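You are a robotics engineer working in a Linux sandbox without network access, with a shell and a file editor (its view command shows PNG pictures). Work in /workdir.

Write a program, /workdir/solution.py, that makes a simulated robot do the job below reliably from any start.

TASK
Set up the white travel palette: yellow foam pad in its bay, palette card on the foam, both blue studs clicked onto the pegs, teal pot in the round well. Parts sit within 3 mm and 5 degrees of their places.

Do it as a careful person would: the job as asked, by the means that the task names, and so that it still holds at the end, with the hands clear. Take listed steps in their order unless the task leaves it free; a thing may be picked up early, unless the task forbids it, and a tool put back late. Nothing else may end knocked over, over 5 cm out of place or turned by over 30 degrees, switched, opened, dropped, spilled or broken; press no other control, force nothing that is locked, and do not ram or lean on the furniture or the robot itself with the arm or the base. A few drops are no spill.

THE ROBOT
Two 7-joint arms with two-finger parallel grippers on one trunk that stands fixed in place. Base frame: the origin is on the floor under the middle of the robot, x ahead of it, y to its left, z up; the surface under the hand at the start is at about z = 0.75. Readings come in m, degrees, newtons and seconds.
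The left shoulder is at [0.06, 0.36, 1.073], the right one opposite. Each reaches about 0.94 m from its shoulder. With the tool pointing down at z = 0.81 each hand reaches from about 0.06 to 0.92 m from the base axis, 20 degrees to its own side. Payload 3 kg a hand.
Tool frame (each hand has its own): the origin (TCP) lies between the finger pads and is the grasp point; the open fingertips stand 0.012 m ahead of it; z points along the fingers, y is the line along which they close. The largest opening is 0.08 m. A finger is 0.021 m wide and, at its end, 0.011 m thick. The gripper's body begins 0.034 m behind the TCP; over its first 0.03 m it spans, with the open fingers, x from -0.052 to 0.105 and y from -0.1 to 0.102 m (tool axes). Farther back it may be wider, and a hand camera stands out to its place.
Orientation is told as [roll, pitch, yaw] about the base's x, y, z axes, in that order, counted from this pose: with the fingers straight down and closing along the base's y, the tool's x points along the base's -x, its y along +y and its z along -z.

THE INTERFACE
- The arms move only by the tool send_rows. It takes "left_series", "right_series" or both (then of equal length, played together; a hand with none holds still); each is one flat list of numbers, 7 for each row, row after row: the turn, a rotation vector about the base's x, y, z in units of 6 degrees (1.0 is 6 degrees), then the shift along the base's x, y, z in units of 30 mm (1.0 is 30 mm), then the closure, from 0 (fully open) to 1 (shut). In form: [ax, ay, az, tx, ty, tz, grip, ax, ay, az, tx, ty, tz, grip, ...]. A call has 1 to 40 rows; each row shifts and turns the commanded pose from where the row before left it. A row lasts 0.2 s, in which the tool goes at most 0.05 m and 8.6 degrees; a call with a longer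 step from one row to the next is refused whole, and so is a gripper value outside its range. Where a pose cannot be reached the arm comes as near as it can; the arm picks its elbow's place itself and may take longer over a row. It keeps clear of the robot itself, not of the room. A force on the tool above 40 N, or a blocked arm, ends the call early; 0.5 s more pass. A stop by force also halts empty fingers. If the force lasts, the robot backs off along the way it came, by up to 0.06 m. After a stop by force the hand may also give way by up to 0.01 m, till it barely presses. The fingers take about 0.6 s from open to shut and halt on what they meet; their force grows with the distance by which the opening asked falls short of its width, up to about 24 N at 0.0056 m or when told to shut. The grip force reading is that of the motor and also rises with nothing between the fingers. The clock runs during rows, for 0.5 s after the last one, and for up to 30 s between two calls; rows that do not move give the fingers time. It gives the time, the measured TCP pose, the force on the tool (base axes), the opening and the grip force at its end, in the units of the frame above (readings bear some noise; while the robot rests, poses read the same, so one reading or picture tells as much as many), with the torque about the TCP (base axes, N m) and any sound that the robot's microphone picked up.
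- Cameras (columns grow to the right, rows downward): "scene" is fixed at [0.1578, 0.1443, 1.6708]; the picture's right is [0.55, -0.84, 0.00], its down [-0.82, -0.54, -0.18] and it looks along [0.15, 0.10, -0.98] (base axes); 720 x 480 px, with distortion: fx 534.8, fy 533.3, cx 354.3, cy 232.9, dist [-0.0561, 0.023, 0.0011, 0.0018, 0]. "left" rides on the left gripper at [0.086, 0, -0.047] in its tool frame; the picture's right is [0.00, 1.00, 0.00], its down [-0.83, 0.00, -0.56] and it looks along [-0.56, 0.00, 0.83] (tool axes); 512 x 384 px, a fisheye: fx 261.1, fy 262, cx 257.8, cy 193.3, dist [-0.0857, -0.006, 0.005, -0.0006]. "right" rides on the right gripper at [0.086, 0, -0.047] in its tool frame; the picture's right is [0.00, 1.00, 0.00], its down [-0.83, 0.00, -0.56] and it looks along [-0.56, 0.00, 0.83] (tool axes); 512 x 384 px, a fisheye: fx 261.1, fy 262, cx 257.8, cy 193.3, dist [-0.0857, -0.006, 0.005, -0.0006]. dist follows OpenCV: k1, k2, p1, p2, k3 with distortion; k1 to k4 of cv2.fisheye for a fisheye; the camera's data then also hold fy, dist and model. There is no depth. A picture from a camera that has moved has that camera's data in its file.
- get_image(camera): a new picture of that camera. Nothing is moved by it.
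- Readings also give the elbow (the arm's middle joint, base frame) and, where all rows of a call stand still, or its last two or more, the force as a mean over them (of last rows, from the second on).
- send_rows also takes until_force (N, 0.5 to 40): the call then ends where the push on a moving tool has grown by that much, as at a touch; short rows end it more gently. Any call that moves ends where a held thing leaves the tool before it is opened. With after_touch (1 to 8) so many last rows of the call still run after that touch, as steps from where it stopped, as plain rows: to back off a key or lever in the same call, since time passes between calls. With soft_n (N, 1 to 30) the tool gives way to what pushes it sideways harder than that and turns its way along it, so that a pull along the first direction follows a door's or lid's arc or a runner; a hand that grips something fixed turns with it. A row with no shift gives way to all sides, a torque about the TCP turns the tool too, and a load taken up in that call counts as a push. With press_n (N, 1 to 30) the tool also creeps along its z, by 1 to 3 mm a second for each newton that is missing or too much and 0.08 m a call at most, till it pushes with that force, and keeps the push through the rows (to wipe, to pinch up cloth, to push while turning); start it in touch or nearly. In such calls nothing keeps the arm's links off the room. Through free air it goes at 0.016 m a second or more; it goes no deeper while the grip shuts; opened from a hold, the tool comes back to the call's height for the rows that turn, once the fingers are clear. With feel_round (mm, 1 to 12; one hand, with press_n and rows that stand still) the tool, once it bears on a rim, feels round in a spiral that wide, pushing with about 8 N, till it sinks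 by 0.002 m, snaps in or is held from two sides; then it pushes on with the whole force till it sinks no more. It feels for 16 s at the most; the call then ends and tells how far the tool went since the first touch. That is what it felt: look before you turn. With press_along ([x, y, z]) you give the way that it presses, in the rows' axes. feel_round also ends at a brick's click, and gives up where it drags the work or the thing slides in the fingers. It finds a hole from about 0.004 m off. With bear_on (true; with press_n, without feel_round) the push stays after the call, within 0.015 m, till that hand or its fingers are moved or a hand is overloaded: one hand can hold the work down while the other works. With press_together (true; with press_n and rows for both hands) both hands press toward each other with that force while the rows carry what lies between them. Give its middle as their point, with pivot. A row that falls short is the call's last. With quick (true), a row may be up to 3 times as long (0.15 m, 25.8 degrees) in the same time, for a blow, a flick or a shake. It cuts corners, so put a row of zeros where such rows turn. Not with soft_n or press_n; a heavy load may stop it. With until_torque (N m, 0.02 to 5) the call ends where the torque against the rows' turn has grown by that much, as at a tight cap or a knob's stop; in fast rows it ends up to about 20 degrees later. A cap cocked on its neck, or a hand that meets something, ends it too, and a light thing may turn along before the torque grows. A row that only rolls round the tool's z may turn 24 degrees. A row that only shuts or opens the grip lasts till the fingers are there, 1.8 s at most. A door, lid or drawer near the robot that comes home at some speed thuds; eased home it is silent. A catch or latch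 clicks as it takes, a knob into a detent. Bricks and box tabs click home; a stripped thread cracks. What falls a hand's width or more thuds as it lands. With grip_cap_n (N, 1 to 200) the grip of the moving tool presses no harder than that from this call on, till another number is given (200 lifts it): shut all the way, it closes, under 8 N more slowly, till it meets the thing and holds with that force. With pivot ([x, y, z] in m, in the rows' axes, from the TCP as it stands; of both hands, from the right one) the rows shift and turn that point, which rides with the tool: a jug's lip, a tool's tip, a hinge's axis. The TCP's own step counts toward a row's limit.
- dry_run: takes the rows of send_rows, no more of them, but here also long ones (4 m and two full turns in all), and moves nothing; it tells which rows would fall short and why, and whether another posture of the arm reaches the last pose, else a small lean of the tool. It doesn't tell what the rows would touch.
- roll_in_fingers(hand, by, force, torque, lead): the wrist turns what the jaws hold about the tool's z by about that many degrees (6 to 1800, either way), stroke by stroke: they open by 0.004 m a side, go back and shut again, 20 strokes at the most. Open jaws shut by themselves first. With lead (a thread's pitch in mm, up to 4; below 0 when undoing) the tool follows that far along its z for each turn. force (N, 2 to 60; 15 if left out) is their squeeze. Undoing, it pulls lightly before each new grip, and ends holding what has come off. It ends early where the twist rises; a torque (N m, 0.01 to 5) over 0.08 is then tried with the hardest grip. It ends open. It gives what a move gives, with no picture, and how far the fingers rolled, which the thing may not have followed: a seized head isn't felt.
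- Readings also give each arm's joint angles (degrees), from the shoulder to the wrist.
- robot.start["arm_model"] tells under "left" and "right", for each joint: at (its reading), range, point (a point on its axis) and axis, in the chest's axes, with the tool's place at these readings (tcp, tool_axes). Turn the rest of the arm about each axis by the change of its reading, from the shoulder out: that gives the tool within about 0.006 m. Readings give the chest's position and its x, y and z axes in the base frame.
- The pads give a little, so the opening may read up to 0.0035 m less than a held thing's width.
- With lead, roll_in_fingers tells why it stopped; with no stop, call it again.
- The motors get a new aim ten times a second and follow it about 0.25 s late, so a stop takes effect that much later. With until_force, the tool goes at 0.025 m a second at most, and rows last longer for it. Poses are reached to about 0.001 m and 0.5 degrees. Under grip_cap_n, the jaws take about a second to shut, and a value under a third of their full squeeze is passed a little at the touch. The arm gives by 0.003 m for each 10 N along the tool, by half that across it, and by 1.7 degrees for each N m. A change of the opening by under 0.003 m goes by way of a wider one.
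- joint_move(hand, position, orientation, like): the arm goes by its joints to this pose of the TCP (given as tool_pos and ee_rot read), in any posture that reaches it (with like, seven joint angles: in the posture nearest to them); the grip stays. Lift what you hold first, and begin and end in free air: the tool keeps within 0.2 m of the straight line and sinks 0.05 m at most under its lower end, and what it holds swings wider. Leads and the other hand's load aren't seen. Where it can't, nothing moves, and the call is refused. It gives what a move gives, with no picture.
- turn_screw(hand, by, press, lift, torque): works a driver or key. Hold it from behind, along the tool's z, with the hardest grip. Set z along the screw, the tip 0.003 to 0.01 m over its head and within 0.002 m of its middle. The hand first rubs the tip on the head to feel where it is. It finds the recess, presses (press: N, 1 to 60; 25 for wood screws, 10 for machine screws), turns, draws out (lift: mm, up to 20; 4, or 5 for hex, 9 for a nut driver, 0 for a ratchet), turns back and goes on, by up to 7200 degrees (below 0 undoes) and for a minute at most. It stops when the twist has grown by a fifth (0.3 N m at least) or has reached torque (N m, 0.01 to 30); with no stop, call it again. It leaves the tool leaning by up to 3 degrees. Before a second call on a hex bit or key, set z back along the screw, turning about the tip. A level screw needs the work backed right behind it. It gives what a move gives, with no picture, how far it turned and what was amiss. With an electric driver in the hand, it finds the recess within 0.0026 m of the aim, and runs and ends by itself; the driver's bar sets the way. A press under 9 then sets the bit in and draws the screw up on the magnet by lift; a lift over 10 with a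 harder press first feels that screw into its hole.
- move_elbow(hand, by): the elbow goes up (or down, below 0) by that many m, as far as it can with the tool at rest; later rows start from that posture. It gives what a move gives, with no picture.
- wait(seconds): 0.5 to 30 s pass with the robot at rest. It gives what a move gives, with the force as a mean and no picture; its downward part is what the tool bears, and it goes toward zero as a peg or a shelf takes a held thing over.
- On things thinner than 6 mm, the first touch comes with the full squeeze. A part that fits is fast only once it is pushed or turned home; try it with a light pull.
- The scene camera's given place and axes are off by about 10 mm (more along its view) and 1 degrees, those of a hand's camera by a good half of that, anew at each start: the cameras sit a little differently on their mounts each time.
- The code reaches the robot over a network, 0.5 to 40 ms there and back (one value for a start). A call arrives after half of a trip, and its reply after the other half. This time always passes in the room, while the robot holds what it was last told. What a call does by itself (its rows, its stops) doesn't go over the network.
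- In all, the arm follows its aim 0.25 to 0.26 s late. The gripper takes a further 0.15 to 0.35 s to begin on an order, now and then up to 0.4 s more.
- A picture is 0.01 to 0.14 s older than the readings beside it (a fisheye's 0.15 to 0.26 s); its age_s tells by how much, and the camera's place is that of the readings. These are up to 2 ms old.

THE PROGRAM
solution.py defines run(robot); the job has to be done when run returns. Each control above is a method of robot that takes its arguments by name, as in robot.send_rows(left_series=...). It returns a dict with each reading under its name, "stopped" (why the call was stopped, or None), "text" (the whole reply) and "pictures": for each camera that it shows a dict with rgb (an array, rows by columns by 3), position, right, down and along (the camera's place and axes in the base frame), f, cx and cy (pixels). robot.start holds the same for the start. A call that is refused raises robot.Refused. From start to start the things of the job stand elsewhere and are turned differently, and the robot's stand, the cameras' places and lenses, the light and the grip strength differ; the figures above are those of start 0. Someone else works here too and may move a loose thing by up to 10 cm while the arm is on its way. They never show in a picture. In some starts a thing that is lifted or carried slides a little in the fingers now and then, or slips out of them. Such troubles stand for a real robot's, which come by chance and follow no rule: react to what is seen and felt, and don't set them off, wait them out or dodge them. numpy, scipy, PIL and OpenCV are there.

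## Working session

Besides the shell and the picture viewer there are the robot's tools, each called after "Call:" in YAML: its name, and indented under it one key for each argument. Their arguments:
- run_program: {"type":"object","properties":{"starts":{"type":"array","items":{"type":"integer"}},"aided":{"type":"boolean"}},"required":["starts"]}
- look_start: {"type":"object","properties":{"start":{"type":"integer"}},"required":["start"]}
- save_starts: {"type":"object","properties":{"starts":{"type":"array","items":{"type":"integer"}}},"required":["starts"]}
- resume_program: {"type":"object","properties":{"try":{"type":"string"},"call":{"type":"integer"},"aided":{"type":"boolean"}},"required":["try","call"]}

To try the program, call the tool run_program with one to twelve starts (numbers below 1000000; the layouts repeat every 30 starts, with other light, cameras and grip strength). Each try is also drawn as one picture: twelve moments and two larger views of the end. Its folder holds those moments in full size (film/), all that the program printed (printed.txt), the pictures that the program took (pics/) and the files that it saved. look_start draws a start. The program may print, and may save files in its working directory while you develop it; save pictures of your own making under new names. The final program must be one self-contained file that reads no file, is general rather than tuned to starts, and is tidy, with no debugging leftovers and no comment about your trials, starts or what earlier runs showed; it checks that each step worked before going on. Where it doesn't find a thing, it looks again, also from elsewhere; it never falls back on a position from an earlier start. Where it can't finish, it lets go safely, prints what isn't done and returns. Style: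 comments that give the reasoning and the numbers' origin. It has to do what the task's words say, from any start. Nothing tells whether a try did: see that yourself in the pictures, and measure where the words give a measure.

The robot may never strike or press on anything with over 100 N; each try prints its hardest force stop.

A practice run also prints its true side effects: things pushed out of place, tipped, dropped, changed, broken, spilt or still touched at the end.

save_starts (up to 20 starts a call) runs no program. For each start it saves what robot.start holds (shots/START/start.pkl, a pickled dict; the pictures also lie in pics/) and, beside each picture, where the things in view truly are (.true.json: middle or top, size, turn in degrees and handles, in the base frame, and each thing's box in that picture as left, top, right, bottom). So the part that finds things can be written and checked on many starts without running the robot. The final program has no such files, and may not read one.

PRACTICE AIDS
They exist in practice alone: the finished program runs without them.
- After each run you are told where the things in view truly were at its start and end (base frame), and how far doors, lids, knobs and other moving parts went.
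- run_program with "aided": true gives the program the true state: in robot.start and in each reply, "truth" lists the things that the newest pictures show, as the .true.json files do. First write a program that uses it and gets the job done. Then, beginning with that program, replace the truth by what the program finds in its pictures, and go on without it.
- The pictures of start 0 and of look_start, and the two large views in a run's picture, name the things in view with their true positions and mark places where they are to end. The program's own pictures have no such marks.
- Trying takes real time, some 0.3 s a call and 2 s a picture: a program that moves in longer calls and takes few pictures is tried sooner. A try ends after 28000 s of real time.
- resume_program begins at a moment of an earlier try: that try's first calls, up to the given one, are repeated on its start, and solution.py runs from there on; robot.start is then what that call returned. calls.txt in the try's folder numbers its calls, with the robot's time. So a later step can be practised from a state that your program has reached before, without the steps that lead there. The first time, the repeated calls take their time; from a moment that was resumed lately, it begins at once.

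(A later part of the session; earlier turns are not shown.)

```bash
cd /workdir && cat src/30_bench.py
```

```text
# ---------------------------------------------------------------- the bench

class Stuck(Exception):
    """The job cannot go on."""


class Lost(Exception):
    """A thing is not where it was thought to be, on the bench or in the fingers."""


LYING = (15, 15, 10, 15, 12, 15)        # a sheet may lean on anything
STANDING = (8, 8, 6, 12, 12, 0)
ON_BENCH = (15, 15, 0, 0, 0, 10)
FREEDOM = {FOAM: LYING, CARD: LYING, STUD: STANDING, POT: STANDING, REST: ON_BENCH, LID: ON_BENCH}
HALF_TURN = np.array([0, 0, 0, 0, 0, np.pi])
MOUNT = (8, 8, 12, 1, 1, 1)             # how far the camera may sit from its given place
# True things match 0.8 to 1 (pot and rest, with their fine edges, 0.55 up); clutter under 0.6 (0.25).
LEAST_MATCH = {PALETTE: 0.7, FOAM: 0.65, CARD: 0.7, STUD: 0.6, POT: 0.42, REST: 0.4, LID: 0.35}


def sure(thing):
    """A tumbled pot shows mostly its wall, whose reflections break up the outline."""
    return thing.match >= (0.3 if thing.kind is POT and thing.tilt > 25 else LEAST_MATCH[thing.kind])


class Bench:
    """Finds the things on the bench, and keeps what is known of them."""

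    def __init__(self, arm, eye):
        self.arm, self.eye = arm, eye
        self.level = BENCH
        self.palette = None
        self.things = []                # all but the palette and what is seated in it
        self.seated = {}                # seat name: the part, in the palette's frame
        self.bare = self.hull = None    # masks of the grid: the bare bench, and all of its top
        self.relief = 0 * GRID[..., 2]  # heights of the models on the cutting mat

    def views(self, wishes, slant=23.0):
        """A picture for each (target, yaw counted from the arm's bearing, distance)."""
        views = []
        for target, yaw, distance in wishes:
            pose = viewpoint(target, bearing(target - SHOULDER) + yaw, distance, slant)
            if pose:
                self.arm.travel(*pose)
                views.append(self.eye.look())
        if not views:
            raise Lost("no view is in reach")
        return views

    def in_turn(self, wishes):
        """Begin at the end that needs less turning of the wrist."""
        twist = yaw_and_lean(self.arm.p, self.arm.R)[0] - bearing(self.arm.p - SHOULDER)
        return wishes if abs(wishes[0][1] - twist) < abs(wishes[-1][1] - twist) else wishes[::-1]

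    def find_palette(self):
        """Look over the bench from one place after another till the palette's outline shows.
        If it shows nowhere in full, a sheet may lie across it, and the best likeness has to do."""
        best = Thing(PALETTE, UP, match=0.5)
        for yaw, (x, y) in product((0, -170), ((0.55, 0.2), (0.4, 0.2), (0.7, 0.1), (0.55, 0.5), (0.5, -0.1))):
            views = self.views([(np.array([x, y, self.level]), yaw, 0.33)])
            shares = np.fmax(*(plan(views, colour, self.level + PALETTE.height) for colour in ("white", "yellow")))
            for guess in candidates(PALETTE, shares, self.level):
                # Its height is left free, as the camera's mount may not be known yet.
                found = fit(guess, views, (15, 15, 15, 0, 0, 8))
                if found.match > best.match and abs(found.p[2] - self.level) < 0.04:
                    best = Thing(PALETTE, found.p * FLAT + self.level * UP, found.R, found.match)
            if sure(best):
                break
        if best.match == 0.5:
            raise Stuck("the palette is not to be seen")
        return best

    def calibrate(self):
        """Fit the palette and the camera's mount together, then feel for the bench's height.

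        The views differ in yaw, aim and distance; without that, errors of the mount would
        pass for a shifted or turned palette."""
        for _ in range(3):
            given = self.eye.mount
            guess = self.find_palette()
            close = self.views([(guess.at([u, 0, 0.01]), yaw, distance) for u, yaw, distance in
                                ((0.03, 70, 0.15), (-0.04, 0, 0.13), (0, -80, 0.19), (0.04, -170, 0.13))])
            self.palette = fit(guess, close, ON_BENCH, (24, 24, 12, 6, 3), mount_freedom=MOUNT)
            wide = self.overview(0.1)
            self.palette = fit(self.palette, close + wide, ON_BENCH, (6, 3, 3), mount_freedom=MOUNT)
            if self.palette.match > 0.85:
                break
            self.eye.mount = given      # it was moved between the views, or it is not the palette
        else:
            raise Stuck("the camera cannot be calibrated on the palette")
        self.eye.balance(close + wide, self.palette.at(oblong(0.26, 0.13, 40)[0]))
        self.orient_palette(close)
        self.survey(wide, close)

        spot = next(self.free_spots(STUD), None)
        if spot is None:
            raise Stuck("there is no bare place to feel the bench")
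        change = self.feel(spot.p, self.easiest(spot))
        self.level += change
        for thing in self.things + [self.palette]:
            thing.p[2] += change
        self.palette = fit(self.palette, close + wide, ON_BENCH, (12, 6, 3, 3), mount_freedom=MOUNT)

    def orient_palette(self, views):
        """Its outline is the same either way round; the well's edge tells the ends apart."""
        def well_match(palette):
            well = Thing(WELL, palette.at([WELL_X, 0, PALETTE.height]))
            return fit(well, views, (0.5, 0.5, 0, 0, 0, 0), (3,)).match

        self.palette = max(self.palette, self.palette.moved(HALF_TURN), key=well_match)

    def overview(self, ahead):
        """Three places along the bench, each seen from both sides, since the lamp's glare
        blinds one of the two."""
        targets = [self.palette.p + [ahead, y, 0] for y in (-0.18, 0.05, 0.28)]
        wishes = [(t, -170, 0.32) for t in targets] + [(t + [0.04, 0, 0], 0, 0.32) for t in targets[::-1]]
        return self.views(self.in_turn(wishes), slant=20)

    def survey(self, wide, close):
        """Find all the things anew: in the overview, or else in the close views of the palette."""
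        self.bare = plan(wide, "bare", self.level + 0.01) > 0.4
        # The bench top is the hull of its largest bare patch; the floor is wood like the rest.
        patches = cv2.findContours(np.uint8(grown(self.bare, -5 * MM)), cv2.RETR_EXTERNAL, cv2.CHAIN_APPROX_SIMPLE)[0]
        hull = cv2.convexHull(max(patches, key=cv2.contourArea))
        self.hull = cv2.fillConvexPoly(np.zeros(self.bare.shape, np.uint8), hull, 1) > 0
        lids = [t for t in self.things if t.kind is LID]
        self.things = []
        for kind, count in ((FOAM, 1), (CARD, 1), (STUD, 2), (POT, 1)):
            self.find(kind, count, wide, 0.0, grown(self.hull, 0.05) & (radius(GRID) < 0.92))
            self.find(kind, count, close, 7 * MM, self.palette.top(GRID, 0.06) > 0)
        self.find(REST, 1, wide, 0.0, grown(self.hull, 5 * MM))
        lids += candidates(LID, self.shares(LID, wide, 0.0), self.level)
        lids = [fit(guess, wide, ON_BENCH, (16, 12, 8, 5), self.things) for guess in lids]
        self.things += sorted(filter(sure, lids), key=lambda t: t.match)[-1:]
        self.map_mat(wide)

    def shares(self, kind, views, base):
        """The plan of a kind's colour, for one that lies about `base` above the bench."""
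        height = self.level + base + (POT.height if kind is POT else 0.01)
        shares = plan(views, kind.colour, height)
        if kind is CARD:
            # White tells nothing on the palette, except where it hides the foam in the bay.
            shares[self.palette.top(GRID, 4 * MM) > 0] = np.nan
            for foam in self.parts(FOAM, seated=True):
                bay = foam.top(GRID, -2 * MM) > 0
                shares[bay] = 1 - plan(views, FOAM.colour, foam.middle[2])[bay]
        if kind in (CARD, REST, LID):
            for sheet in self.parts(FOAM) + self.parts(CARD):
                shares[sheet.top(GRID, 3 * MM) > 0] = np.nan
        return shares

    def find(self, kind, count, views, base, region):
        """Add the best things of the kind that the views show in the region, till all are known."""
        def known():
            return self.parts(kind) + self.parts(kind, seated=True)

        if len(known()) >= count:
            return
        found = []
        for guess in candidates(kind, np.where(region, self.shares(kind, views, base), 0), self.level):
            if kind is not REST:
                guess = self.rested(guess, [self.palette] + self.seated_parts())
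            if kind in (FOAM, CARD):
                guess.p[2] = max(guess.p[2], self.level + 5 * MM)
            reaches = (20, 12, 6, 3, 3) if kind in (FOAM, CARD) or base else (8, 5, 3)
            found.append(fit(guess, views, FREEDOM[kind], reaches, self.screens(guess)))
        if kind.is_round and sum(map(sure, found)) + len(known()) < count:
            found = [t if sure(t) else fit_tumbled(t, views, self.screens(t)) for t in found]
        for thing in sorted(filter(sure, found), key=lambda t: -t.match):
            # Under glare the foam looks like the card, so nothing may be found twice.
            twice = any(np.linalg.norm(t.at(UP * t.kind.height) - thing.at(UP * kind.height)) < (0.02 if t.kind is kind else 0.003)
                        for t in known() + self.parts(FOAM))
            if not twice and len(known()) < count and -5 * MM < thing.middle[2] - self.level < 0.05:
                self.things.append(thing)

    def map_mat(self, views):
        """Whatever else is not green on the cutting mat is a model. Those on its front half
        are up to 37 mm tall, those behind up to 72 mm."""
        green = plan(views, MAT.colour, self.level + 0.01)
        for mat in candidates(MAT, green, self.level)[:1]:
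            models = (mat.top(GRID, -12 * MM) > 0) & ~(green > 0.3)
            for thing in self.things + [self.palette]:
                models &= thing.top(GRID, 8 * MM) < 0
            models = grown(grown(models, -5 * MM), 15 * MM)
            self.relief = models * np.where(GRID[..., 0] > mat.p[0], 75 * MM, 40 * MM)
            self.things.append(mat)

    def parts(self, kind, seated=False):
        return [t for t in (self.seated_parts() if seated else self.things) if t.kind is kind]

    def screens(self, thing):
        """What may hide the thing's edges."""
        kinds = (FOAM, CARD, STUD, POT, REST, PALETTE) if thing.kind.is_round else (FOAM, CARD)
        things = [t for t in self.things + [self.palette] + self.parts(STUD, seated=True) if t.kind in kinds and t is not thing]
        return things + [Thing(BACKDROP, self.palette.p, self.palette.R)] * (thing.kind is CARD)

    def seated_parts(self):
        return [part.carried_by(self.palette) for part in self.seated.values()]

    def palette_stays(self, view):
        """Whether a view from close by still shows white within the palette's outline and darker
        bench outside it. That tells a shove of 1 cm, but it is no measurement."""
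        points, normals = PALETTE.outline
        far = np.sum((self.palette.local(view.place) - points) * normals, axis=1) < 0
        inner = self.palette.at(points - 4 * MM * normals + UP * PALETTE.height)
        outer = self.palette.at(points + 7 * MM * normals + np.outer(far, UP * PALETTE.height))
        seen = True
        for ring in (inner, outer):
            seen &= view.shows(ring, view.project(ring))
            for stud in self.parts(STUD, seated=True):
                seen &= ~stud.hides(view.place, ring)
        step = sample(view.layer("white"), view.project(inner)) - sample(view.layer("white"), view.project(outer))
        sides = [seen & (normals @ along(yaw) > 0.5) for yaw in (0, 90, 180, 270)]
        return not any(np.sum(side & (step < 0.15)) > max(np.sum(side) / 3, 2) for side in sides)

    def follow_palette(self):
        """Measure anew where the palette is; gives the views. Shoved along its length, it still
        matches 0.62 at the old place, so less than 0.75 counts only after a search."""
        for least in (0.75, 0.55, 0.55):
            views = self.views(self.in_turn([(self.palette.at([u, 0, 0.01]), yaw, 0.16)
                                             for u, yaw in ((0.02, 50), (-0.02, -50), (0, -170))]))
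            found = fit(self.palette, views, ON_BENCH, (12, 6, 3, 3), self.things + self.seated_parts())
            if found.match > least:
                self.palette = found
                return views
            old, self.palette = self.palette, self.find_palette()
            if old.R[:, 0] @ self.palette.R[:, 0] < 0:      # a shove does not turn it half round
                self.palette = self.palette.moved(HALF_TURN)
        raise Stuck("the palette cannot be made out")

    def inspect(self):
        """Look where the palette is now and which parts are seated in it; gives the views."""
        views = self.follow_palette()
        # The card hides the foam; 4 mm off its place, it would bare the edge of this lattice.
        bay = self.palette.at(lattice(0.106, 0.046, 5 * MM) + SEATS["card on the foam"][1])
        yellow = np.mean(np.max([sample(view.layer("yellow"), view.project(bay)) for view in views], axis=0) > 0.9)
        before, self.seated = self.seated, {}
        for name, (kind, place) in reversed(SEATS.items()):
            possible = {FOAM: yellow > 0.5, CARD: "foam pad in its bay" in before and yellow < 0.03}.get(kind, True)
            if name in before and (kind is FOAM or (kind is CARD and yellow < 0.3)):
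                self.seated[name] = before[name]            # sunk in the bay, a sheet stays as it is
            elif possible:
                part = self.seated_part(Thing(kind, place).carried_by(self.palette), views)
                if part:
                    self.seated[name] = part.inside(self.palette)
                    self.things = [t for t in self.things if t.kind is not kind or np.linalg.norm(t.p - part.p) > 0.015]
        return views

    def seated_part(self, seat, views):
        """The part, if it sits in that seat."""
        kind = seat.kind
        above = [t for t in self.seated_parts() if t.p[2] > seat.p[2] and not kind.is_round]
        freedom = {FOAM: (3, 3, 2, 2, 2, 3), CARD: (2, 2, 0, 0, 0, 2)}.get(kind, (2, 2, 2, 0, 0, 0))
        part = fit(seat, views, freedom, (6, 3, 3), above)
        error = part.inside(seat)
        # The lamp burns out half of the thin gap round the seated card.
        if part.match < {CARD: 0.25, FOAM: 0.5}.get(kind, LEAST_MATCH[kind]):
            return None
        # The task allows 3 mm and 5 degrees; the pictures are good to 0.5 mm and 1 degree.
        if np.linalg.norm(error.p * FLAT) > 2.5 * MM or abs(bearing(error.R[:, 0])) > 4 or error.p[2] > 4 * MM:
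            return None
        # Heights show poorly. With an edge on the rim, the foam's middle stands 3.2 mm too high.
        if kind is FOAM and self.feel(seat.at(UP * kind.height), self.easiest(seat)) > 1.5 * MM:
            return None
        return Thing(kind, seat.at(error.p * FLAT), seat.R @ turn(UP, bearing(error.R[:, 0])), part.match)

    def feel(self, point, R):
        """Touch down with the fingertips at the point; how far above it they met something."""
        arm = self.arm
        arm.jaws(STUD.width)
        arm.travel(point + (TIP + 0.02) * UP, R)
        if not arm.touch(-0.04 * UP):
            raise Stuck("a surface is not felt where it is seen")
        height = arm.p[2] - TIP - point[2]
        arm.move(arm.aim_p + 0.04 * UP)
        arm.jaws(OPEN)
        return height

    def close_up(self, thing):
        """The thing as three close views show it now."""
        self.things.remove(thing)
        views = self.views(self.in_turn([(thing.middle, yaw, 0.15) for yaw in (50, -70, -180)]))
        screens, supports = self.screens(thing), self.everything()
        found = fit(thing, views, FREEDOM[thing.kind], others=screens)
        if thing.kind is STUD or (thing.kind is POT and (found.match < 0.6 or found.tilt > 25)):
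            found = fit_tumbled(found if sure(found) else thing, views, screens)
        if found.tilt < 40:
            # What it rests on gives its height and slope better than the pictures do, if they agree.
            resting = self.rested(found, supports)
            check = fit(resting, views, (3, 3, 2, 0, 0, 0 if thing.kind.is_round else 2), (6, 3, 3), screens)
            if check.match > found.match - 0.08 and abs(check.inside(resting).p[2]) < 2.2 * MM:
                found = self.rested(check, supports)
        if not sure(found):
            raise Lost
        self.things.append(found)
        return found

    def rested(self, thing, supports):
        """The thing at the same place, lying on the supports: on that face of their convex
        hull which is under its middle."""
        kind = thing.kind
        points = lattice(kind.length, kind.width, 1.5 * MM)
        points = points[kind.covers(points[:, 0], points[:, 1], 0.01 * MM)] @ thing.R.T
        points[:, 2] = self.top(thing.p + points, supports)
        faces = ConvexHull(np.vstack([points, -UP])).equations
        *normal, offset = min(faces[faces[:, 2] > 0.2], key=lambda face: -face[3] / face[2])
        tip = Rot.align_vectors([normal], [thing.R[:, 2]])[0].as_matrix()
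        return Thing(kind, thing.p * FLAT - offset / normal[2] * UP, tip @ thing.R, thing.match)

    def everything(self, but=None):
        return [t for t in self.things + [self.palette] + self.seated_parts() if t is not but]

    def top(self, points, things, margin=0.0):
        """The height of the bench, or of the things on it, at the points."""
        return np.maximum(np.max([t.top(points, margin) for t in things], axis=0), self.level)

    def clearance(self, points, but=None, margin=1.5 * MM):
        """How far the lowest of the points (last axis but one) is above all that is known."""
        top = np.maximum(self.top(points, self.everything(but), margin), self.level + self.relief[cell_of(points)])
        return np.min(points[..., 2] - top, axis=-1)

    def amid(self, points):
        """Whether the points lie within the span of the things, and so cannot be off the bench's edge."""
        span = np.vstack([t.at(t.kind.outline[0]) for t in self.everything()])[:, :2]
        return np.all((points[..., :2] > span.min(axis=0)) & (points[..., :2] < span.max(axis=0)))

    def easiest(self, spot):
        """Upright tool axes that close across the spot, the way round that suits the wrist."""
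        middle = bearing(spot.p - SHOULDER) - 45
        return upright(middle + wrap(bearing(spot.R[:, 0]) - middle, 180))

    def free_spots(self, kind):
        """Bare places in easy reach with room for such a part and the fingers beside it,
        the nearest to the palette first."""
        part = lattice(kind.length + 0.03, kind.width + 0.03, 4 * MM)
        hand = hand_points(kind.width + 0.024, kind.width)
        cells = GRID[::6, ::6][self.bare[::6, ::6]] + self.level * UP
        cells = cells[(radius(cells) > 0.34) & (radius(cells) < 0.765)]
        for cell in sorted(cells, key=lambda c: np.linalg.norm(c - self.palette.p)):
            for yaw in (90, 0, 60, 120, 30, 150):
                spot = Thing(kind, cell, turn(UP, yaw))
                room = np.vstack([spot.at(part), Thing(None, cell + TIP * UP, self.easiest(spot)).at(hand)])
                floor = room[room[:, 2] < self.level + MM]
                if np.mean(self.bare[cell_of(floor)]) > 0.97 and self.amid(floor) and self.clearance(room, margin=4 * MM) > -0.1 * MM:
                    yield spot
                    break
```

```bash
cd /workdir && cat src/40_grip.py src/50_job.py
```

```text
# ---------------------------------------------------------------- choosing a grip

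def hand_points(opening, width):
    """The gripper's underside in the tool frame, with the fingers anywhere between the two gaps."""
    across = np.linspace(-FINGER / 2, FINGER / 2, 5)
    profile = [(y, TIP) for y in np.linspace(width / 2 + 1.5 * MM, opening / 2 + 11 * MM, 6)]
    profile += [(opening / 2 + y * MM, z * MM) for y, z in ((15, 2), (20, -8), (26, -20))]
    fingers = [(x, side * y, z) for x in across for side in (-1, 1) for y, z in profile]
    extras = [(x * MM, y * MM, z * MM) for x, z in ((-52, -40), (80, -58), (99, -46), (118, -70)) for y in (-20, 0, 20)]
    return np.vstack([fingers, lattice(0.06, 0.204, 0.02) - 0.034 * UP, extras])


# The bite is how far the fingertips reach below a part's top: (wanted, least) in mm. The foam
# and the stud stand out past the tips, to enter the bay and to go home on the peg first; the
# pot is held above the 8.5 mm that sink into the well.
BITE = {FOAM: (4.5, 2.5), CARD: (2.0, 0.45), STUD: (11.5, 6), POT: (16, 9)}
PAD = 17.5 * MM                         # the pads' length
# With the tips on the bench, the hand can pitch this far before its camera or its back touches.
PITCH = (-28, 44)


def pitch_of(up):
    """The hand's pitch, camera upward, at which this direction of the tool frame is vertical."""
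    return np.degrees(np.arctan2(up[0], -up[2]))


def sheet_grips(thing):
    """Ways to pinch a sheet across its width: cost, TCP, tool axes, the direction in which the
    grip can be made shallower, its bite, and the most bite at which both edges are on the pads."""
    kind = thing.kind
    for frame in (thing.R, thing.R @ turn(UP, 180)):
        level_roll = -np.degrees(np.arctan2(frame[2, 1], frame[2, 2]))
        level_pitch = np.degrees(np.arcsin(frame[2, 0]))
        for roll, pitch in product({level_roll, *range(-15, 16, 3)}, {level_pitch, *range(-35, 36, 5)}):
            rolled = frame @ turn([1, 0, 0], roll)
            R = rolled @ turn([0, 1, 0], pitch) @ DOWN
            spread = kind.width * abs(np.sin(np.radians(roll)))     # between the two edges, along the pads
            corner = FINGER / 2 * abs(np.sin(np.radians(pitch)))
            bite = BITE[kind][0] * MM
            p = thing.at(UP * kind.height) - rolled[:, 2] * (spread / 2 + bite - TIP * np.cos(np.radians(pitch)))
            most = PAD + corner - spread + (0.5 if kind is FOAM else -1.5) * MM
            for s in np.arange(-44, 45, 4) * MM if slope(R[:, 2]) < 37 else ():
                yield abs(s) / 0.03 + abs(roll) / 5 + abs(pitch) / 8, p + s * frame[:, 0], R, rolled[:, 2], bite + corner, most


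def cup_grips(thing):
    """The same for a round part, pinched across its axis. One that has tumbled is best taken
    with the hand pitched toward its axis, so that pitching back stands it up."""
    kind, axis = thing.kind, thing.R[:, 2]
    level = unit(np.cross(UP + [1e-6, 0, 0], axis))
    bite = BITE[kind][0] * MM
    # A part on its side touches the pads only along its middle, so the tips go deeper.
    beyond = bite - kind.height / 2 + 7 * MM * np.hypot(*axis[:2])
    for closing in (turn(axis, yaw) @ level for yaw in np.arange(0, 360, 7.5)):
        up = unit(UP - closing * closing[2])
        for pitch in range(PITCH[0], PITCH[1] + 1, 4) if abs(closing[2]) < 0.2 else ():
            R = turn(closing, pitch) @ np.c_[np.cross(up, closing), closing, -up]
            aslant = pitch_of(axis @ R)
            cost = abs(aslant) / 8 + abs(aslant - np.clip(aslant, *PITCH)) / 4 + abs(closing[2]) * 5
            for s in (0, -3 * MM, 3 * MM, -5 * MM, 5 * MM):
                yield cost + abs(s) / 0.004, thing.middle + R @ [s, 0, beyond - TIP], R, up, bite, bite + MM


def choose_grip(bench, thing, failed):
    """The best way to pinch the thing: (tool pose, opening), or None.

    Square grips at the middle come first. Where the fingers have no room for that or the arm
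    no reach, the grip may move along the part, pitch about the closing line, or roll. Last
    come grips with too little bite: they miss a sheet half sunk in the bay, but push it in."""
    kind = thing.kind
    best, best_cost = None, np.inf
    for base, p, R, up, bite, most in sorted(cup_grips(thing) if kind.is_round else sheet_grips(thing), key=lambda g: g[0]):
        if base >= best_cost:
            break
        for gap in (6 * MM, 3 * MM) if reachable(p, R) and reachable(p - 0.025 * R[:, 2], R, near=0.2) else ():
            opening = kind.width + 2 * gap
            hand = p + hand_points(opening, kind.width * (1 if kind.is_round else abs(R[:, 1] @ thing.R[:, 1]))) @ R.T
            way_in = np.vstack([hand - back * R[:, 2] for back in (0, 0.006, 0.014, 0.025)])
            lift = max(-bench.clearance(way_in, but=thing), 0) / up[2]
            tool = Thing(None, p + lift * up, R)
            cost = (base + 3 * lift / bite + 8 * (bite - lift < BITE[kind][1] * MM) + 0.5 * (gap < 4 * MM)
                    + slope(R[:, 2]) / 40 + awkwardness(tool))
            cost += sum(3 * ramp(np.linalg.norm(tool.p - f.p) / 0.012 + np.linalg.norm(R - f.R) / 0.3, 1.5, 0) for f in failed)
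            if cost < best_cost and (3 if kind.is_round else -1.2) * MM < bite - lift < most:
                best, best_cost = (tool, opening), cost
    return best


def awkwardness(tool):
    """A cost for poses near the ends of the elbow's and the last joint's ranges."""
    twist = yaw_and_lean(tool.p, tool.R)[0] - bearing(tool.p - SHOULDER)
    reach = stretch(tool.p, tool.R)
    return abs(twist + 45) / 400 + ramp(reach, 0.69, 0.706) + ramp(reach, 0.24, 0.215)


# ---------------------------------------------------------------- the job

SQUEEZE = {FOAM: 12, CARD: 10, STUD: 200, POT: 18}      # N; the stud must stand the push onto its peg
# How far a part may have slid or turned in the fingers, as a freedom for the fit.
IN_HAND = {FOAM: (8, 1, 3, 4, 6, 1), CARD: (8, 1, 3, 4, 6, 1), STUD: (3, 0.3, 3, 0, 3, 0), POT: (3, 0.3, 3, 0, 3, 0)}
# How far the fingertips may reach below a part's underside (mm) when it is seated. They stay on
# the rim: a sheet falls the rest of the way, and lands true only from close above.
OVERHANG = {FOAM: 3, CARD: 3, STUD: -0.5, POT: -10}


class Job:
    def __init__(self, robot):
        self.arm = Arm(robot)
        self.eye = Eye(robot, self.arm)
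        self.bench = Bench(self.arm, self.eye)
        self.failed = []                # tool poses of grips that came to nothing
        self.doubted = np.zeros(3)      # where the palette was when it last seemed to have moved

    @property
    def tool(self):
        return Thing(None, self.arm.p, self.arm.R)

    def missing(self):
        return [name for name in SEATS if name not in self.bench.seated]

    def loose_parts(self):
        """Those known that would do for the next step, the nearest first."""
        return sorted(self.bench.parts(SEATS[self.missing()[0]][0]), key=lambda t: radius(t.p))

    def work(self):
        """Always do the first step that the palette shows to be open, so whatever goes wrong
        on the way is met by looking again."""
        self.bench.calibrate()
        for _ in range(30):
            if not self.missing():
                return
            try:
                self.advance(self.missing()[0])
            except Lost:
                self.let_go()
                self.search()
        raise Stuck("too many tries")

    def search(self):
        """Look at everything anew; while the next part does not show, also from other places."""
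        for ahead in (0.1, 0.2, 0.0):
            close = self.bench.inspect()
            self.bench.survey(self.bench.overview(ahead), close)
            if not self.missing() or self.loose_parts():
                return
        raise Stuck("the next part is not to be found")

    def advance(self, name):
        """Pick up the part for that seat and put it there, or down again for a better grip."""
        if not self.loose_parts():
            raise Lost
        thing = self.bench.close_up(self.loose_parts()[0])
        grip = choose_grip(self.bench, thing, self.failed)
        if grip is None:
            raise Stuck(f"there is no way to grip the {thing.kind.name}")
        self.pick(thing, *grip)
        if not self.ready_to_seat() or (thing.kind.is_round and thing.tilt > 12):
            self.set_down()
        elif self.seat(name):
            self.bench.inspect()
        else:
            self.set_down()
            raise Lost

    def pick(self, thing, grip, opening):
        """Pinch the thing and lift it."""
        arm, kind = self.arm, thing.kind
        arm.travel(grip.at(-0.025 * UP), grip.R)
        arm.jaws(opening)
        tried = any(np.linalg.norm(f.p - grip.p) < 0.02 for f in self.failed)
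        self.failed.append(grip)
        # It may have been moved while the arm was on its way. This one picture can err, so it
        # does not speak twice against the same place.
        again = fit(thing, [self.eye.look()], (4, 4, 0, 0, 0, 0 if kind.is_round else 3), (10, 6, 3, 3), self.bench.screens(thing))
        plain = thing.tilt < 25 and (kind is not CARD or self.bench.palette.top(thing.p) < 0)
        if plain and not tried and (again.match < 0.4 or np.linalg.norm(again.p - thing.p) > 4 * MM):
            raise Lost
        self.reach_down(thing, grip, opening)
        for _ in range(3):
            # A tip that catches on the bench may trip the force stop, which halts the fingers.
            arm.jaws(0, grip_cap_n=SQUEEZE[kind])
            if not arm.stopped:
                break
        arm.held = thing.inside(self.tool)
        middle = arm.held.middle * [1, 0, 1]                # the fingers centre it
        if kind.is_round:                                   # and square it
            arm.held.R = turn([0, -1, 0], pitch_of(arm.held.R[:, 2])) @ DOWN
        arm.held.p += middle - arm.held.middle
        self.bench.things.remove(thing)
        self.check_hold()
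        arm.move(arm.aim_p + 0.018 * UP, step=0.008)
        self.measure(self.look(), IN_HAND[kind])
        self.failed.pop()

    def reach_down(self, thing, grip, opening):
        """Bring the open fingers down beside the thing, by touch, in case they land on something."""
        arm, kind = self.arm, thing.kind
        near = grip.at(-(BITE[kind][0] + 2.5) * MM * UP)
        if arm.touch(near - arm.p) or not arm.settle(near, grip.R, 0.8 * MM):
            raise Lost
        # The card is 0.6 mm thin; where it lies on something, the tips have to rest on that too.
        if kind is CARD and self.bench.clearance(grip.at(hand_points(opening, kind.width)), but=thing) < 0.5 * MM:
            arm.touch(grip.at(2.5 * MM * UP) - arm.p, step=1.5 * MM)
        elif not arm.touch(grip.p - arm.p):
            arm.settle(grip.p, grip.R, 0.7 * MM)
        if grip.local(arm.p)[2] < -2.5 * MM:
            raise Lost

    def check_hold(self):
        """The opening reads up to 3.5 mm under a held thing's width, less still if it is held aslant."""
        width = self.arm.held.kind.width * abs(self.arm.held.R[1, 1])
        if not width - 5 * MM < self.arm.width < self.arm.held.kind.width + 3 * MM:
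            raise Lost

    def look(self):
        self.check_hold()
        return self.eye.look()

    def measure(self, view, freedom):
        """See how the part sits in the fingers. Where it was gripped is known better than one
        picture tells (0.5 mm and 2 degrees for a sheet, twice that for a small part), so only
        a clear change counts."""
        part, view.load = view.load, None
        found = fit(part, [view], freedom)
        if found.match > (0.15 if part.kind is CARD else 0.5):
            pinch = part.local(view.tool.p) * [1, 0, 0] + UP * part.kind.height / 2
            shift = part.local(found.at(pinch)) - pinch
            twist = Rot.from_matrix(part.R.T @ found.R).as_rotvec()
            doubt = 2 if part.kind.is_round else 1
            shift *= abs(shift) > doubt * np.array([0.9, 0.9, 1.2]) * MM
            R = part.R @ Rot.from_rotvec(twist * (abs(twist) > doubt * np.radians(2.5))).as_matrix()
            part = Thing(part.kind, part.at(pinch + shift) - R @ pinch, R)
        self.arm.held, view.load = part.inside(view.tool), part

    def tool_for(self, goal):
        """The tool pose that puts the held part at the goal, but with the closing line level,
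        so that neither finger touches down early, and pitched no more than the hand can."""
        held = self.arm.held
        pitch = np.clip(pitch_of(held.R[:, 2]), *PITCH)
        R = upright(bearing((goal.R @ held.R.T)[:, 1]) - 90) @ turn([0, 1, 0], pitch)
        return Thing(None, goal.middle - R @ held.middle, R)

    def underside(self):
        """Points on the held part and under the hand, in the tool frame."""
        kind = self.arm.held.kind
        face = np.vstack([lattice(kind.length, kind.width, 5 * MM), kind.outline[0]])
        face = face[kind.covers(face[:, 0], face[:, 1], MM)]
        return np.vstack([self.arm.held.at(np.vstack([face, face + UP * kind.height])), hand_points(kind.width, kind.width)])

    def ready_to_seat(self):
        """Whether the part is held square enough, and close enough to the tips."""
        held = self.arm.held
        overhang = -held.local(hand_points(held.kind.width, held.kind.width))[:, 2].min()
        return overhang < OVERHANG[held.kind] * MM and abs(held.R[1, 2]) < np.sin(np.radians(4))

    def best_way(self, goal):
        """Of the turns that leave the goal the same, the one that suits the arm and has room;
        with its cost, which is over 5 if none does."""
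        def cost(turned):
            tool = self.tool_for(turned)
            hand = tool.at(hand_points(goal.kind.width + 8 * MM, goal.kind.width))
            hand[:, 2] += max(self.bench.level - hand[:, 2].min(), 0)
            room = self.bench.clearance(hand) if goal.kind.is_round else 1
            swing = abs(yaw_and_lean(tool.p, tool.R)[0] - yaw_and_lean(self.arm.p, self.arm.R)[0])
            return 10 * (not reachable(tool.p, tool.R, 0.2)) + awkwardness(tool) + 6 * ramp(room, MM, -MM) + swing / 600

        ways = [Thing(goal.kind, goal.p, goal.R @ turn(UP, yaw)) for yaw in range(0, 360, 15 if goal.kind.is_round else 180)]
        return min(((way, cost(way)) for way in ways), key=lambda pair: pair[1])

    def carry(self, tool):
        """Take the part over to above that tool pose: low, and round the things on the bench
        rather than over them, so that it comes to no harm if it slips out."""
        arm, bench, load = self.arm, self.bench, self.underside()

        def heights(via):
            """For each pose on the way, the lowest at which the TCP could pass there."""
            way = [(arm.p, arm.R)] + arm.route(via + [(tool.p, tool.R)], 0.015)
            return -bench.clearance(np.array([p * FLAT + load @ R.T for p, R in way]), margin=8 * MM)

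        floor = bench.level - (load @ tool.R.T)[:, 2].min()
        direct = arm.path(tool.p, tool.R, 0.015)
        aside = unit(np.cross(UP, tool.p - arm.p))
        detours = [(p + shift * aside, R) for p, R in direct[2:-2:len(direct) // 4 + 1] for shift in np.arange(-0.12, 0.13, 0.04)]
        vias = [[]] + [[(p, R)] for p, R in detours if reachable(p, R, 0.24, 0.69) and bench.amid(p)]
        via = min(vias, key=lambda via: np.sum(1 + ((heights(via) - floor) / 0.01) ** 2))
        # The pot is the tallest loose thing, and someone may have put it in the way.
        least = floor + (STUD if arm.held.kind is POT else POT).height + 6 * MM
        height = max(heights(via).max() + 9 * MM, least, tool.p[2] + 0.012)
        arm.travel(tool.p * FLAT + height * UP, tool.R, height, 0.03, via)
        self.check_hold()

    def set_down(self):
        """Lay the part on a bare place of the bench, or failing that, on what is under it.
        A round part that is put down aslant tips onto its nearest face."""
        arm, bench = self.arm, self.bench
        for spot, cost in map(self.best_way, bench.free_spots(arm.held.kind)):
            if cost < 5:
                self.carry(self.tool_for(spot))
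                if self.lower() < 4 * MM:
                    break
                bench.bare &= spot.top(GRID, 0.02) < 0      # something has been put there
        else:
            self.lower()
        self.check_hold()
        bench.things.append(arm.held.carried_by(self.tool))
        self.let_go()

    def lower(self):
        """Lower the part till it touches; gives how far above the bench that was."""
        def gap():
            return self.tool.at(self.underside())[:, 2].min() - self.bench.level

        self.arm.touch(-(gap() + 4 * MM) * UP)
        return gap()

    def hover(self, seat):
        """Bring the held part over its seat and see whether it has slid; False if the palette
        seems to have been moved. If it was doubted before at this very place, it has not."""
        kind, palette = seat.kind, self.bench.palette
        # The card stops short, so that its end shows against the foam rather than the white rim.
        self.carry(self.tool_for(seat).moved([-8 * MM * (kind is CARD), 0, 0, 0, 0, 0]))
        view = self.look()
        self.measure(view, (8, 0, 0, 0, 0, 0) if kind is CARD else IN_HAND[kind])
        if self.bench.palette_stays(view) or np.linalg.norm(palette.p - self.doubted) < 3 * MM:
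            return True
        self.doubted = palette.p
        return False

    def seat(self, name):
        """Put the held part in its place in the palette and let go; False if it is still held."""
        kind, place = SEATS[name]
        seat, _ = self.best_way(Thing(kind, place).carried_by(self.bench.palette))
        if not self.hover(seat):
            return False
        # A stud finds its peg from about 1 mm off, and most doubt lies along the tool's x.
        for offset in ((0, 0), (1, 0), (-1, 0), (0, 1), (0, -1), (2, 0), (-2, 0)):
            tool = self.tool_for(seat)
            tool.p += 1.4 * MM * (tool.R[:, :2] @ offset) * FLAT
            if self.push_in(tool) if kind.is_round else self.lay_in(tool):
                self.bench.things.append(self.arm.held.carried_by(self.tool))
                self.let_go()
                return True
            self.arm.move(self.arm.aim_p + 6 * MM * UP)
        return False

    def lay_in(self, tool):
        """The bay is only 2.4 mm wider than the foam, and the arm wanders by 1 mm on its way down,
        so the last correction comes at the very place of letting go."""
        tips = tool.at(hand_points(self.arm.held.kind.width, self.arm.held.kind.width))[:, 2].min()
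        rim = self.bench.palette.at(UP * PALETTE.height)[2]
        goal = tool.p + max(rim + 1.2 * MM - tips, MM) * UP
        self.arm.touch(goal + 4 * MM * UP - self.arm.p)
        self.arm.settle(goal + 4 * MM * UP, tool.R, 0.8 * MM)
        self.arm.touch(goal - self.arm.p)
        self.arm.settle(goal, tool.R, 0.4 * MM)
        self.check_hold()
        return True

    def push_in(self, tool):
        """Line a round part up over its peg or well and lower it; True if it went home.
        One that stands on the peg's top or the well's rim is 8 mm too high."""
        arm, kind = self.arm, self.arm.held.kind
        above = tool.p + 10.5 * MM * UP
        arm.touch(above - arm.p)
        arm.settle(above, tool.R, 0.4 * MM)
        self.check_hold()
        arm.sounds.clear()
        # The stud snaps home at 4 N and slides in the fingers at 21 N.
        for force in (3,) if kind is POT else (8, 15):
            arm.touch((tool.p[2] - 7 * MM - arm.p[2]) * UP, force, step=1.5 * MM)
            self.check_hold()
            if "snap" in " ".join(arm.sounds):
                return True
            if arm.p[2] > tool.p[2] + 4.5 * MM:
                return False
        return True

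    def let_go(self):
        """Open a little, so as not to sweep anything aside, draw back, and open fully."""
        arm = self.arm
        if self.arm.held:
            arm.jaws(self.arm.held.kind.width + 8 * MM)
            self.arm.held = None
        arm.move(arm.aim_p - 0.03 * arm.aim_R[:, 2], step=0.012)
        arm.closure = 0.0
        arm.move(arm.aim_p * FLAT + max(arm.aim_p[2], CRUISE) * UP)


def run(robot):
    park_right_arm(robot)
    job = Job(robot)
    try:
        job.work()
    except (Stuck, Lost, robot.Refused) as trouble:
        if job.arm.held:
            job.lower()
        job.let_go()
        print(f"Not done: {', '.join(job.missing())} ({trouble}).")
```

```bash
cd /workdir && cat dev/log.py dev/d1.py dev/drops.txt dev/ev.sh dev/lg.sh dev/off.py dev/build.sh; ls runs
```

```text
# ======== dev logging ========
import pickle as _pk, time as _tm, traceback as _tb
np.set_printoptions(suppress=True,linewidth=200,precision=2)
_L=open('log.txt','w'); _S=dict(views=[],truth=[],t=0,depth=0,tag='')
def _log(*a): print(f"[{_S['t']:6.1f}]"+"  "*_S['depth'],*a,file=_L,flush=True)
_NM={'palette':'travel palette','foam pad':'yellow foam pad','card':'palette card','stud':'blue press stud','pot':'teal water pot','pad rest':'pad rest','lid':'palette lid','cutting mat':'work mat'}
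def _d(t):
    if t is None or isinstance(t,(bool,np.bool_,str)): return str(t)
    if isinstance(t,(tuple,list)): return '('+', '.join(_d(a) for a in t)+')'
    if isinstance(t,Kind): return t.name
    if not isinstance(t,Thing):
        try: return str(np.round(t*1000,1)) if np.ndim(t)<2 else ''
        except Exception: return '?'
    if t.kind is None: return f"tool{(t.p*1000).round(1)} yaw {yaw_and_lean(t.p,t.R)[0]:.0f} lean {slope(t.R[:,2]):.1f} st {stretch(t.p,t.R):.3f}"
    s=f"{t.kind.name}{(t.p*1000).round(1)} y{bearing(t.R[:,0]):.1f} p{np.degrees(np.arcsin(t.R[2,0])):.1f} r{np.degrees(np.arcsin(t.R[2,1])):.1f}{' FLIPPED' if t.tilt>90 else ''} m{t.match:.2f}"
    c=[a for a in _S['truth'] if a['name']==_NM.get(t.kind.name)]
    if c:
        a=min(c,key=lambda a:np.linalg.norm(t.middle-a['centre'])); s+=f" ERR{((t.middle-a['centre'])*1000).round(1)} {0 if t.kind.is_round else wrap(bearing(t.R[:,0])-a['yaw'],90):.1f}"
    return s
def _wrap(cls,name,after=None,quiet=False):
    f=getattr(cls,name) if cls else globals()[name]
    def g(*a,**k):
        if not quiet: _log(name,*[_d(x) for x in a if not isinstance(x,(Job,Bench,Arm,list,View))])
        _S['depth']+=1; old=_S['tag']; _S['tag']=name
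        try: r=f(*a,**k)
        except Exception as e:
            if not hasattr(e,'told'): e.told=1; _log('!!',type(e).__name__,'in',name,e)
            raise
        finally: _S['depth']-=1; _S['tag']=old
        if after: after(r,*a)
        elif r is not None: _log(name,'->',_d(r))
        return r
    if cls: setattr(cls,name,g)
    else: globals()[name]=g
_read=Arm.read
def _rd(self,reply):
    _read(self,reply); _S['t']=reply.get('time_s',0)
    if reply['stopped'] or reply.get('heard'): _log('*',str(reply['stopped'])[:70],reply.get('heard',''),(self.p*1000).round(1),self.force,'w',round(self.width*1000,1))
Arm.read=_rd
def _look(self):
    r=self.robot.get_image(camera='left'); v=View(self,r['pictures']['left']['rgb']); _S['truth']=r.get('truth',[])
    _S['views'].append(dict(tag=_S['tag'],pic=r['pictures']['left'],p=self.arm.p,R=self.arm.R,width=self.arm.width,held=self.arm.held and (self.arm.held.kind.name,self.arm.held.p,self.arm.held.R),truth=_S['truth'],mount=(self.mount.p,self.mount.R),cast=self.cast))
    if _S['tag']!='views': _log('picture',len(_S['views'])-1)
    return v
Eye.look=_look
_fit=fit
def fit(*a,**k):
    r=_fit(*a,**k)
    if _S['tag'] in ('inspect','pick','seat','measure','calibrate','orient_palette','drag') and (r.match>.15 or _S['tag']!='inspect'): _log('fit',_d(r))
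    return r
_wrap(Bench,'views',lambda r,*a:_log('pictures',len(_S['views'])-len(r),'..',len(_S['views'])-1),True)
_wrap(Bench,'calibrate',lambda r,b:_log('level',round(b.level*1000,2),'mount',b.eye.mount.p*1000,'cast',b.eye.cast))
_wrap(Bench,'survey',lambda r,b,*a:[_log('  ',_d(t)) for t in b.things])
_wrap(Bench,'inspect',lambda r,b:_log('seated',{k[:14]:((v.p-SEATS[k][1])*1000).round(1).tolist() for k,v in b.seated.items()}))
for n in ('find_palette','close_up','orient_palette','feel','palette_stays'): _wrap(Bench,n)
_wrap(Job,'measure',lambda r,j,*a:_log('held',(j.arm.held.p*1000).round(1),np.degrees(np.arcsin(j.arm.held.R[:2,2])).round(1),'w',round(j.arm.width*1000,1)),True)
_wrap(Arm,'settle',lambda r,a,p,R,*x:_log('settle',r,(a.p*1000).round(1),((a.p-p)*1000).round(1),Rot.from_matrix(a.R@R.T).as_rotvec(degrees=True)),True)
_wrap(Arm,'jaws',lambda r,a,w,*x:_log('jaws',round(w*1000,1),'->',round(a.width*1000,1),'at',(a.p*1000).round(1),a.force),True)
for n in [n for n in vars(Job) if not n.startswith('_') and n not in ('tool','missing','check_hold','look','measure','tool_for','underside','best_way','work','loose_parts')]: _wrap(Job,n)
_wrap(None,'choose_grip')
_trv=Arm.travel
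def _travel(s,p,R,height=CRUISE,step=.045,via=()):
    if _S['tag']=='carry': _log('height',round(height*1000),'via',[(q[:2]*1000).round() for q,_ in via])
    return _trv(s,p,R,height,step,via)
Arm.travel=_travel
# checkpoints for resume_program
import os as _os, json as _js
_adv=Job.advance
def _enc(t): return None if t is None else (t.kind.name if t.kind else None,t.p,t.R,t.match)
_K={k.name:k for k in (PALETTE,FOAM,CARD,STUD,POT,REST,LID,MAT)}
def _dec(e): return None if e is None else Thing(_K.get(e[0]),e[1],e[2],e[3])
def _advance(self,name):
    b=self.bench; n=_S['calls']; _S.setdefault('names',[]).append(name)
    if _S['names'].count(name)>_S.get('most',6): raise Stuck('dev guard')
    _log('=== checkpoint call',n)
    _pk.dump(dict(eye={k:v for k,v in vars(self.eye).items() if k in('focal','centre','lens','cast')},mount=_enc(self.eye.mount),level=b.level,palette=_enc(b.palette),things=[_enc(t) for t in b.things],seated={k:_enc(v) for k,v in b.seated.items()},bare=b.bare,relief=b.relief,aim=(self.arm.aim_p,self.arm.aim_R),calls=n,pics=_S['start_pics']),open(f'ck{n}.pkl','wb'))
    return _adv(self,name)
Job.advance=_advance
_S['calls']=0
class _Count:
    def __init__(s,r): s.__dict__['r']=r
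    def __getattr__(s,k):
        v=getattr(s.r,k)
        if k in('start','Refused'): return v
        def f(*a,**kw):
            _S['calls']+=1; return v(*a,**kw)
        return f
def _resume(robot):
    c=_pk.load(open(open('/workdir/dev/resume.txt').read().strip(),'rb'))
    _S['calls']=c['calls']; _S['start_pics']=c['pics']
    robot.start['pictures']=c['pics']
    def cal(b):
        vars(b.eye).update(c['eye']); b.eye.mount=_dec(c['mount']); b.level=c['level']; b.palette=_dec(c['palette']); b.things=[_dec(t) for t in c['things']]
        b.seated={k:_dec(v) for k,v in c['seated'].items()}; b.bare=c['bare']; b.relief=c['relief']
        if np.linalg.norm(c['aim'][0]-b.arm.p)<.004: b.arm.aim_p,b.arm.aim_R=c['aim']
    Bench.calibrate=cal; globals()['park_right_arm']=lambda r:None
_run=run
def run(robot):
    t0=_tm.time(); robot=_Count(robot)
    if robot.start['time_s']>1: _resume(robot)
    else: _S['start_pics']={'left':{k:v for k,v in robot.start['pictures']['left'].items() if k!='rgb'}}
    try: (globals().get('experiment') or _run)(robot)
    except BaseException:
        _tb.print_exc(file=_L); _L.flush(); print(_tb.format_exc()[-300:])
    finally:
        _pk.dump(dict(views=_S['views']),open('data.pkl','wb')); print('pictures',len(_S['views']),'robot s',_S['t'],'real s',round(_tm.time()-t0))


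# ======== dev: deliberate drops to practise the recovery ========
_DROPS = eval(open('/workdir/dev/drops.txt').read())
def experiment(robot):
    key = round(robot.start['left_tool_pos'][0]*1e4) + round(robot.start['left_tool_pos'][1]*1e4)
    rng = np.random.default_rng(key + _DROPS.get('seed', 0))
    left = dict(_DROPS['n'])
    hover = Job.hover; _S['most'] = _DROPS.get('most', 9)
    def dropping(self, seat):
        k = seat.kind.name
        if left.get(k, 0) > 0:
            left[k] -= 1
            size = _DROPS['size'][k]
            d = rng.uniform(-1, 1, 3) * size[:3]
            if len(size) > 3: d[1] = np.sign(d[1]) * (size[3] + abs(d[1]))
            where = seat.moved([0, 0, 0, 0, 0, np.radians(d[2])]); where.p = where.p + self.bench.palette.R @ [d[0]*MM, d[1]*MM, 0]
            self.carry(self.tool_for(where))
            _log('DROP', k, d.round(0))
            self.arm.jaws(seat.kind.width + 0.02)
            self.arm.held = None
            self.arm.move(self.arm.aim_p * FLAT + CRUISE * UP)
            self.eye.look()
            a = [a for a in _S['truth'] if a['name'] == _NM[k]]
            if a:
                a = min(a, key=lambda a: np.linalg.norm(np.array(a['centre']) - where.p))
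                _log('LANDED', k, (self.bench.palette.local(np.array(a['centre']))*1000).round(0), 'tilt', a['tilt'], a['foot_top_z'])
            else: _log('LANDED out of view')
            raise Lost
        return hover(self, seat)
    Job.hover = dropping
    missing = Job.missing
    Job.missing = lambda s: [n for n in missing(s) if not any(k in n for k in _DROPS.get('skip', ()))]
    _run(robot)
dict(seed=1,most=8,skip=('foam','inner'),n={'stud':2,'pot':2},size={'stud':(12,4,0,37),'pot':(20,8,0,35)})
#!/bin/bash
# notable events only
for r in "$@"; do echo "== $r"; grep -E 'advance [a-z]|(hover|push_in|seat|palette_stays) -> False|!!|set_down$|LANDED|shove [a-z]|right_up [a-z]|passed its limit|thud|pop|find_palette$|blocked|Traceback|settle False|left the tool' /workdir/runs/$r/log.txt | sed -E 's/ +/ /g; s/\[ /[/g; s/advance (foam|card|pot).*/\1/; s/advance stud on the (.....).*/\1/; s/ -> False/-/; s/!! Lost in /!/; s/\* stopped.*left the tool.*/SLIP/; s/^\[([0-9]+)\.[0-9]\] (foam|card|pot|outer|inner)$/\1:\2/; s/^\[[0-9.]+\] //; s/LANDED [a-z ]*/@/; s/\. / /g; s/\.\]/]/; s/ \[0\.7[0-9]*, 0\.[0-9]*\]//' | cut -c1-60 | tr '\n' ' ' | sed -E 's/ +/ /g' | cut -c1-${W:-900}; echo; done
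#!/bin/bash
# dev/lg.sh RUN from_t to_t : compact log
awk -v a=${2:-0} -v b=${3:-99999} '{t=substr($0,2,6)+0; if (t>=a && t<=b) print}' /workdir/runs/$1/log.txt | grep -v -E 'ready_to_seat$|locate|^\S+ +\S* +choose_grip [a-z]|close_up [a-z]|pick -> True|let_go$|ready_to_seat -> True|  pick [a-z]|free_spot [a-z]|jaws (6|8|3|2|4)[0-9]\.|inspect$' | sed -E 's/stopped in row [0-9]+ \(left hand\): the force on the tool changed by as muc?h? */touch /; s/ +/ /g; s/\[ /[/g; s/ p-?0\.0 r-?0\.0//' | cut -c1-170
# offline harness
import sys,glob,pickle,types,time,numpy as np,cv2
np.set_printoptions(suppress=True,linewidth=200,precision=2)
for f in sorted(glob.glob('/workdir/src/*.py')): exec(compile(open(f).read(),f,'exec'))
FILES=sorted(glob.glob('/workdir/runs/01[01]_start*/data.pkl'))
def load(f):
    D=pickle.load(open(f,'rb')); v0=D['views'][0]
    arm=types.SimpleNamespace(p=v0['p'],R=v0['R'],width=.08,held=None)
    eye=Eye(types.SimpleNamespace(start={'pictures':{'left':v0['pic']}}),arm)
    V=[]
    for v in D['views']:
        arm.p,arm.R=v['p'],v['R']; w=View(eye,v['pic']['rgb']); w.tag=v['tag']; V.append(w)
    return eye,V,D['seen'],int(f.split('start')[1].split('/')[0])
def draw(view,things,box=None,zoom=1):
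    im=cv2.resize(view.rgb.astype(np.uint8),None,fx=zoom,fy=zoom,interpolation=cv2.INTER_CUBIC)
    for t in things:
        for _,pts,*_ in t.kind.edges(t.local(view.place)):
            for u in view.project(t.at(pts)): cv2.circle(im,tuple(int(round(a)) for a in (u+.5)*zoom-.5),1,(255,0,0),-1)
    if box is not None:
        c=((view.project(things[0].middle)+.5)*zoom).astype(int); im=cv2.getRectSubPix(im,(box,box) if np.isscalar(box) else box,tuple(map(float,c)))
    return im
def show(ims,cols,out='/workdir/dev/v.png'):
    ims=list(ims)
    while len(ims)%cols: ims.append(ims[0]*0)
    cv2.imwrite(out,np.vstack([np.hstack(ims[i:i+cols]) for i in range(0,len(ims),cols)])[...,::-1])
def calibrated(f):
    eye,V,seen,n=load(f); t=seen['travel palette']
    pal=Thing(PALETTE,[t['centre'][0]+.003,t['centre'][1]-.002,.75],turn(UP,t['yaw']+1))
    pal=fit(pal,V[2:6],(20,20,0,0,0,10),(24,24,12,6,3),mount_freedom=(8,8,8,1,1,1))
    pal=fit(pal,V[1:],(20,20,0,0,0,10),(6,3,3),mount_freedom=(8,8,8,1,1,1))
    eye.balance(V[2:6],pal.at(oblong(.26,.13,40)[0]))
    for v in V: v.layers={}
    return eye,V,seen,n,pal
def ortho(v,c,yaw,z,w,h,res):
    u,t=np.meshgrid(np.arange(-w/2,w/2,res),-np.arange(-h/2,h/2,res))
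    X=np.stack([u,t,0*u],-1)@turn(UP,yaw).T+[c[0],c[1],z]
    px=v.project(X).astype(np.float32)
    return cv2.remap(v.rgb,px[...,0],px[...,1],cv2.INTER_CUBIC).clip(0,255).astype(np.uint8)

NAMES={'palette':['travel palette'],'foam pad':['yellow foam pad'],'card':['palette card'],'stud':['stud0','stud1'],'pot':['teal water pot'],'pad rest':['pad rest'],'lid':['palette lid'],'cutting mat':['work mat']}
def err(t,seen):
    c=[seen[k] for k in NAMES[t.kind.name] if k in seen]
    if not c: return np.full(3,999.),0,0
    tr=min(c,key=lambda a:np.linalg.norm(np.array(a['centre'])-t.middle))
    return (t.middle-tr['centre'])*1000, 0 if t.kind.is_round else wrap(bearing(t.R[:,0])-tr['yaw']-(90 if t.kind is REST else 0),180), tr['tilt']

def loadrun(run):
    D=pickle.load(open(f'/workdir/runs/{run}/data.pkl','rb'))['views']; v0=D[0]
    arm=types.SimpleNamespace(p=v0['p'],R=v0['R'],width=.08,held=None)
    eye=Eye(types.SimpleNamespace(start={'pictures':{'left':v0['pic']}}),arm)
    eye.mount=Thing(None,*D[-1]['mount']); eye.cast=D[-1]['cast']; V=[]
    for v in D:
        h=v.get('held'); arm.held=h and Thing({k.name:k for k in (FOAM,CARD,STUD,POT)}[h[0]],h[1],h[2])
        arm.p,arm.R,arm.width=v['p'],v['R'],v['width']; w=View(eye,v['pic']['rgb']); w.tag=v['tag']; w.truth=v['truth']; V.append(w)
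    return V
TN={PALETTE:'travel palette',FOAM:'yellow foam pad',CARD:'palette card',STUD:'blue press stud',POT:'teal water pot',REST:'pad rest',LID:'palette lid'}
def true(view,kind,near=None):
    c=[a for a in view.truth if a['name']==TN[kind]]
    if not c: return None
    a=min(c,key=lambda a:np.linalg.norm(np.array(a['centre'])-(view.tool.p if near is None else near)))
    p=np.array(a['centre'])-UP*kind.height/2
    if kind is PALETTE: p[2]=.75
    return Thing(kind,p,turn(UP,a['yaw']))
#!/bin/bash
cd /workdir; cat src/*.py "$@" > solution.py; python3 -m py_compile solution.py
002_start1
004_start4
005_start4
006_start4
007_start20
008_start20
009_start18
010_start0
010_start1
010_start29
011_start32
011_start33
011_start36
011_start37
011_start39
011_start42
011_start43
011_start45
011_start52
011_start54
011_start56
011_start57
012_start20
012_start36
013_start20
013_start36
014_start20
015_start20
015_start36
015_start39
015_start44
016_start60
016_start61
016_start62
016_start63
016_start65
016_start68
017_start20
017_start39
017_start44
017_start68
018_start20
018_start39
018_start44
```

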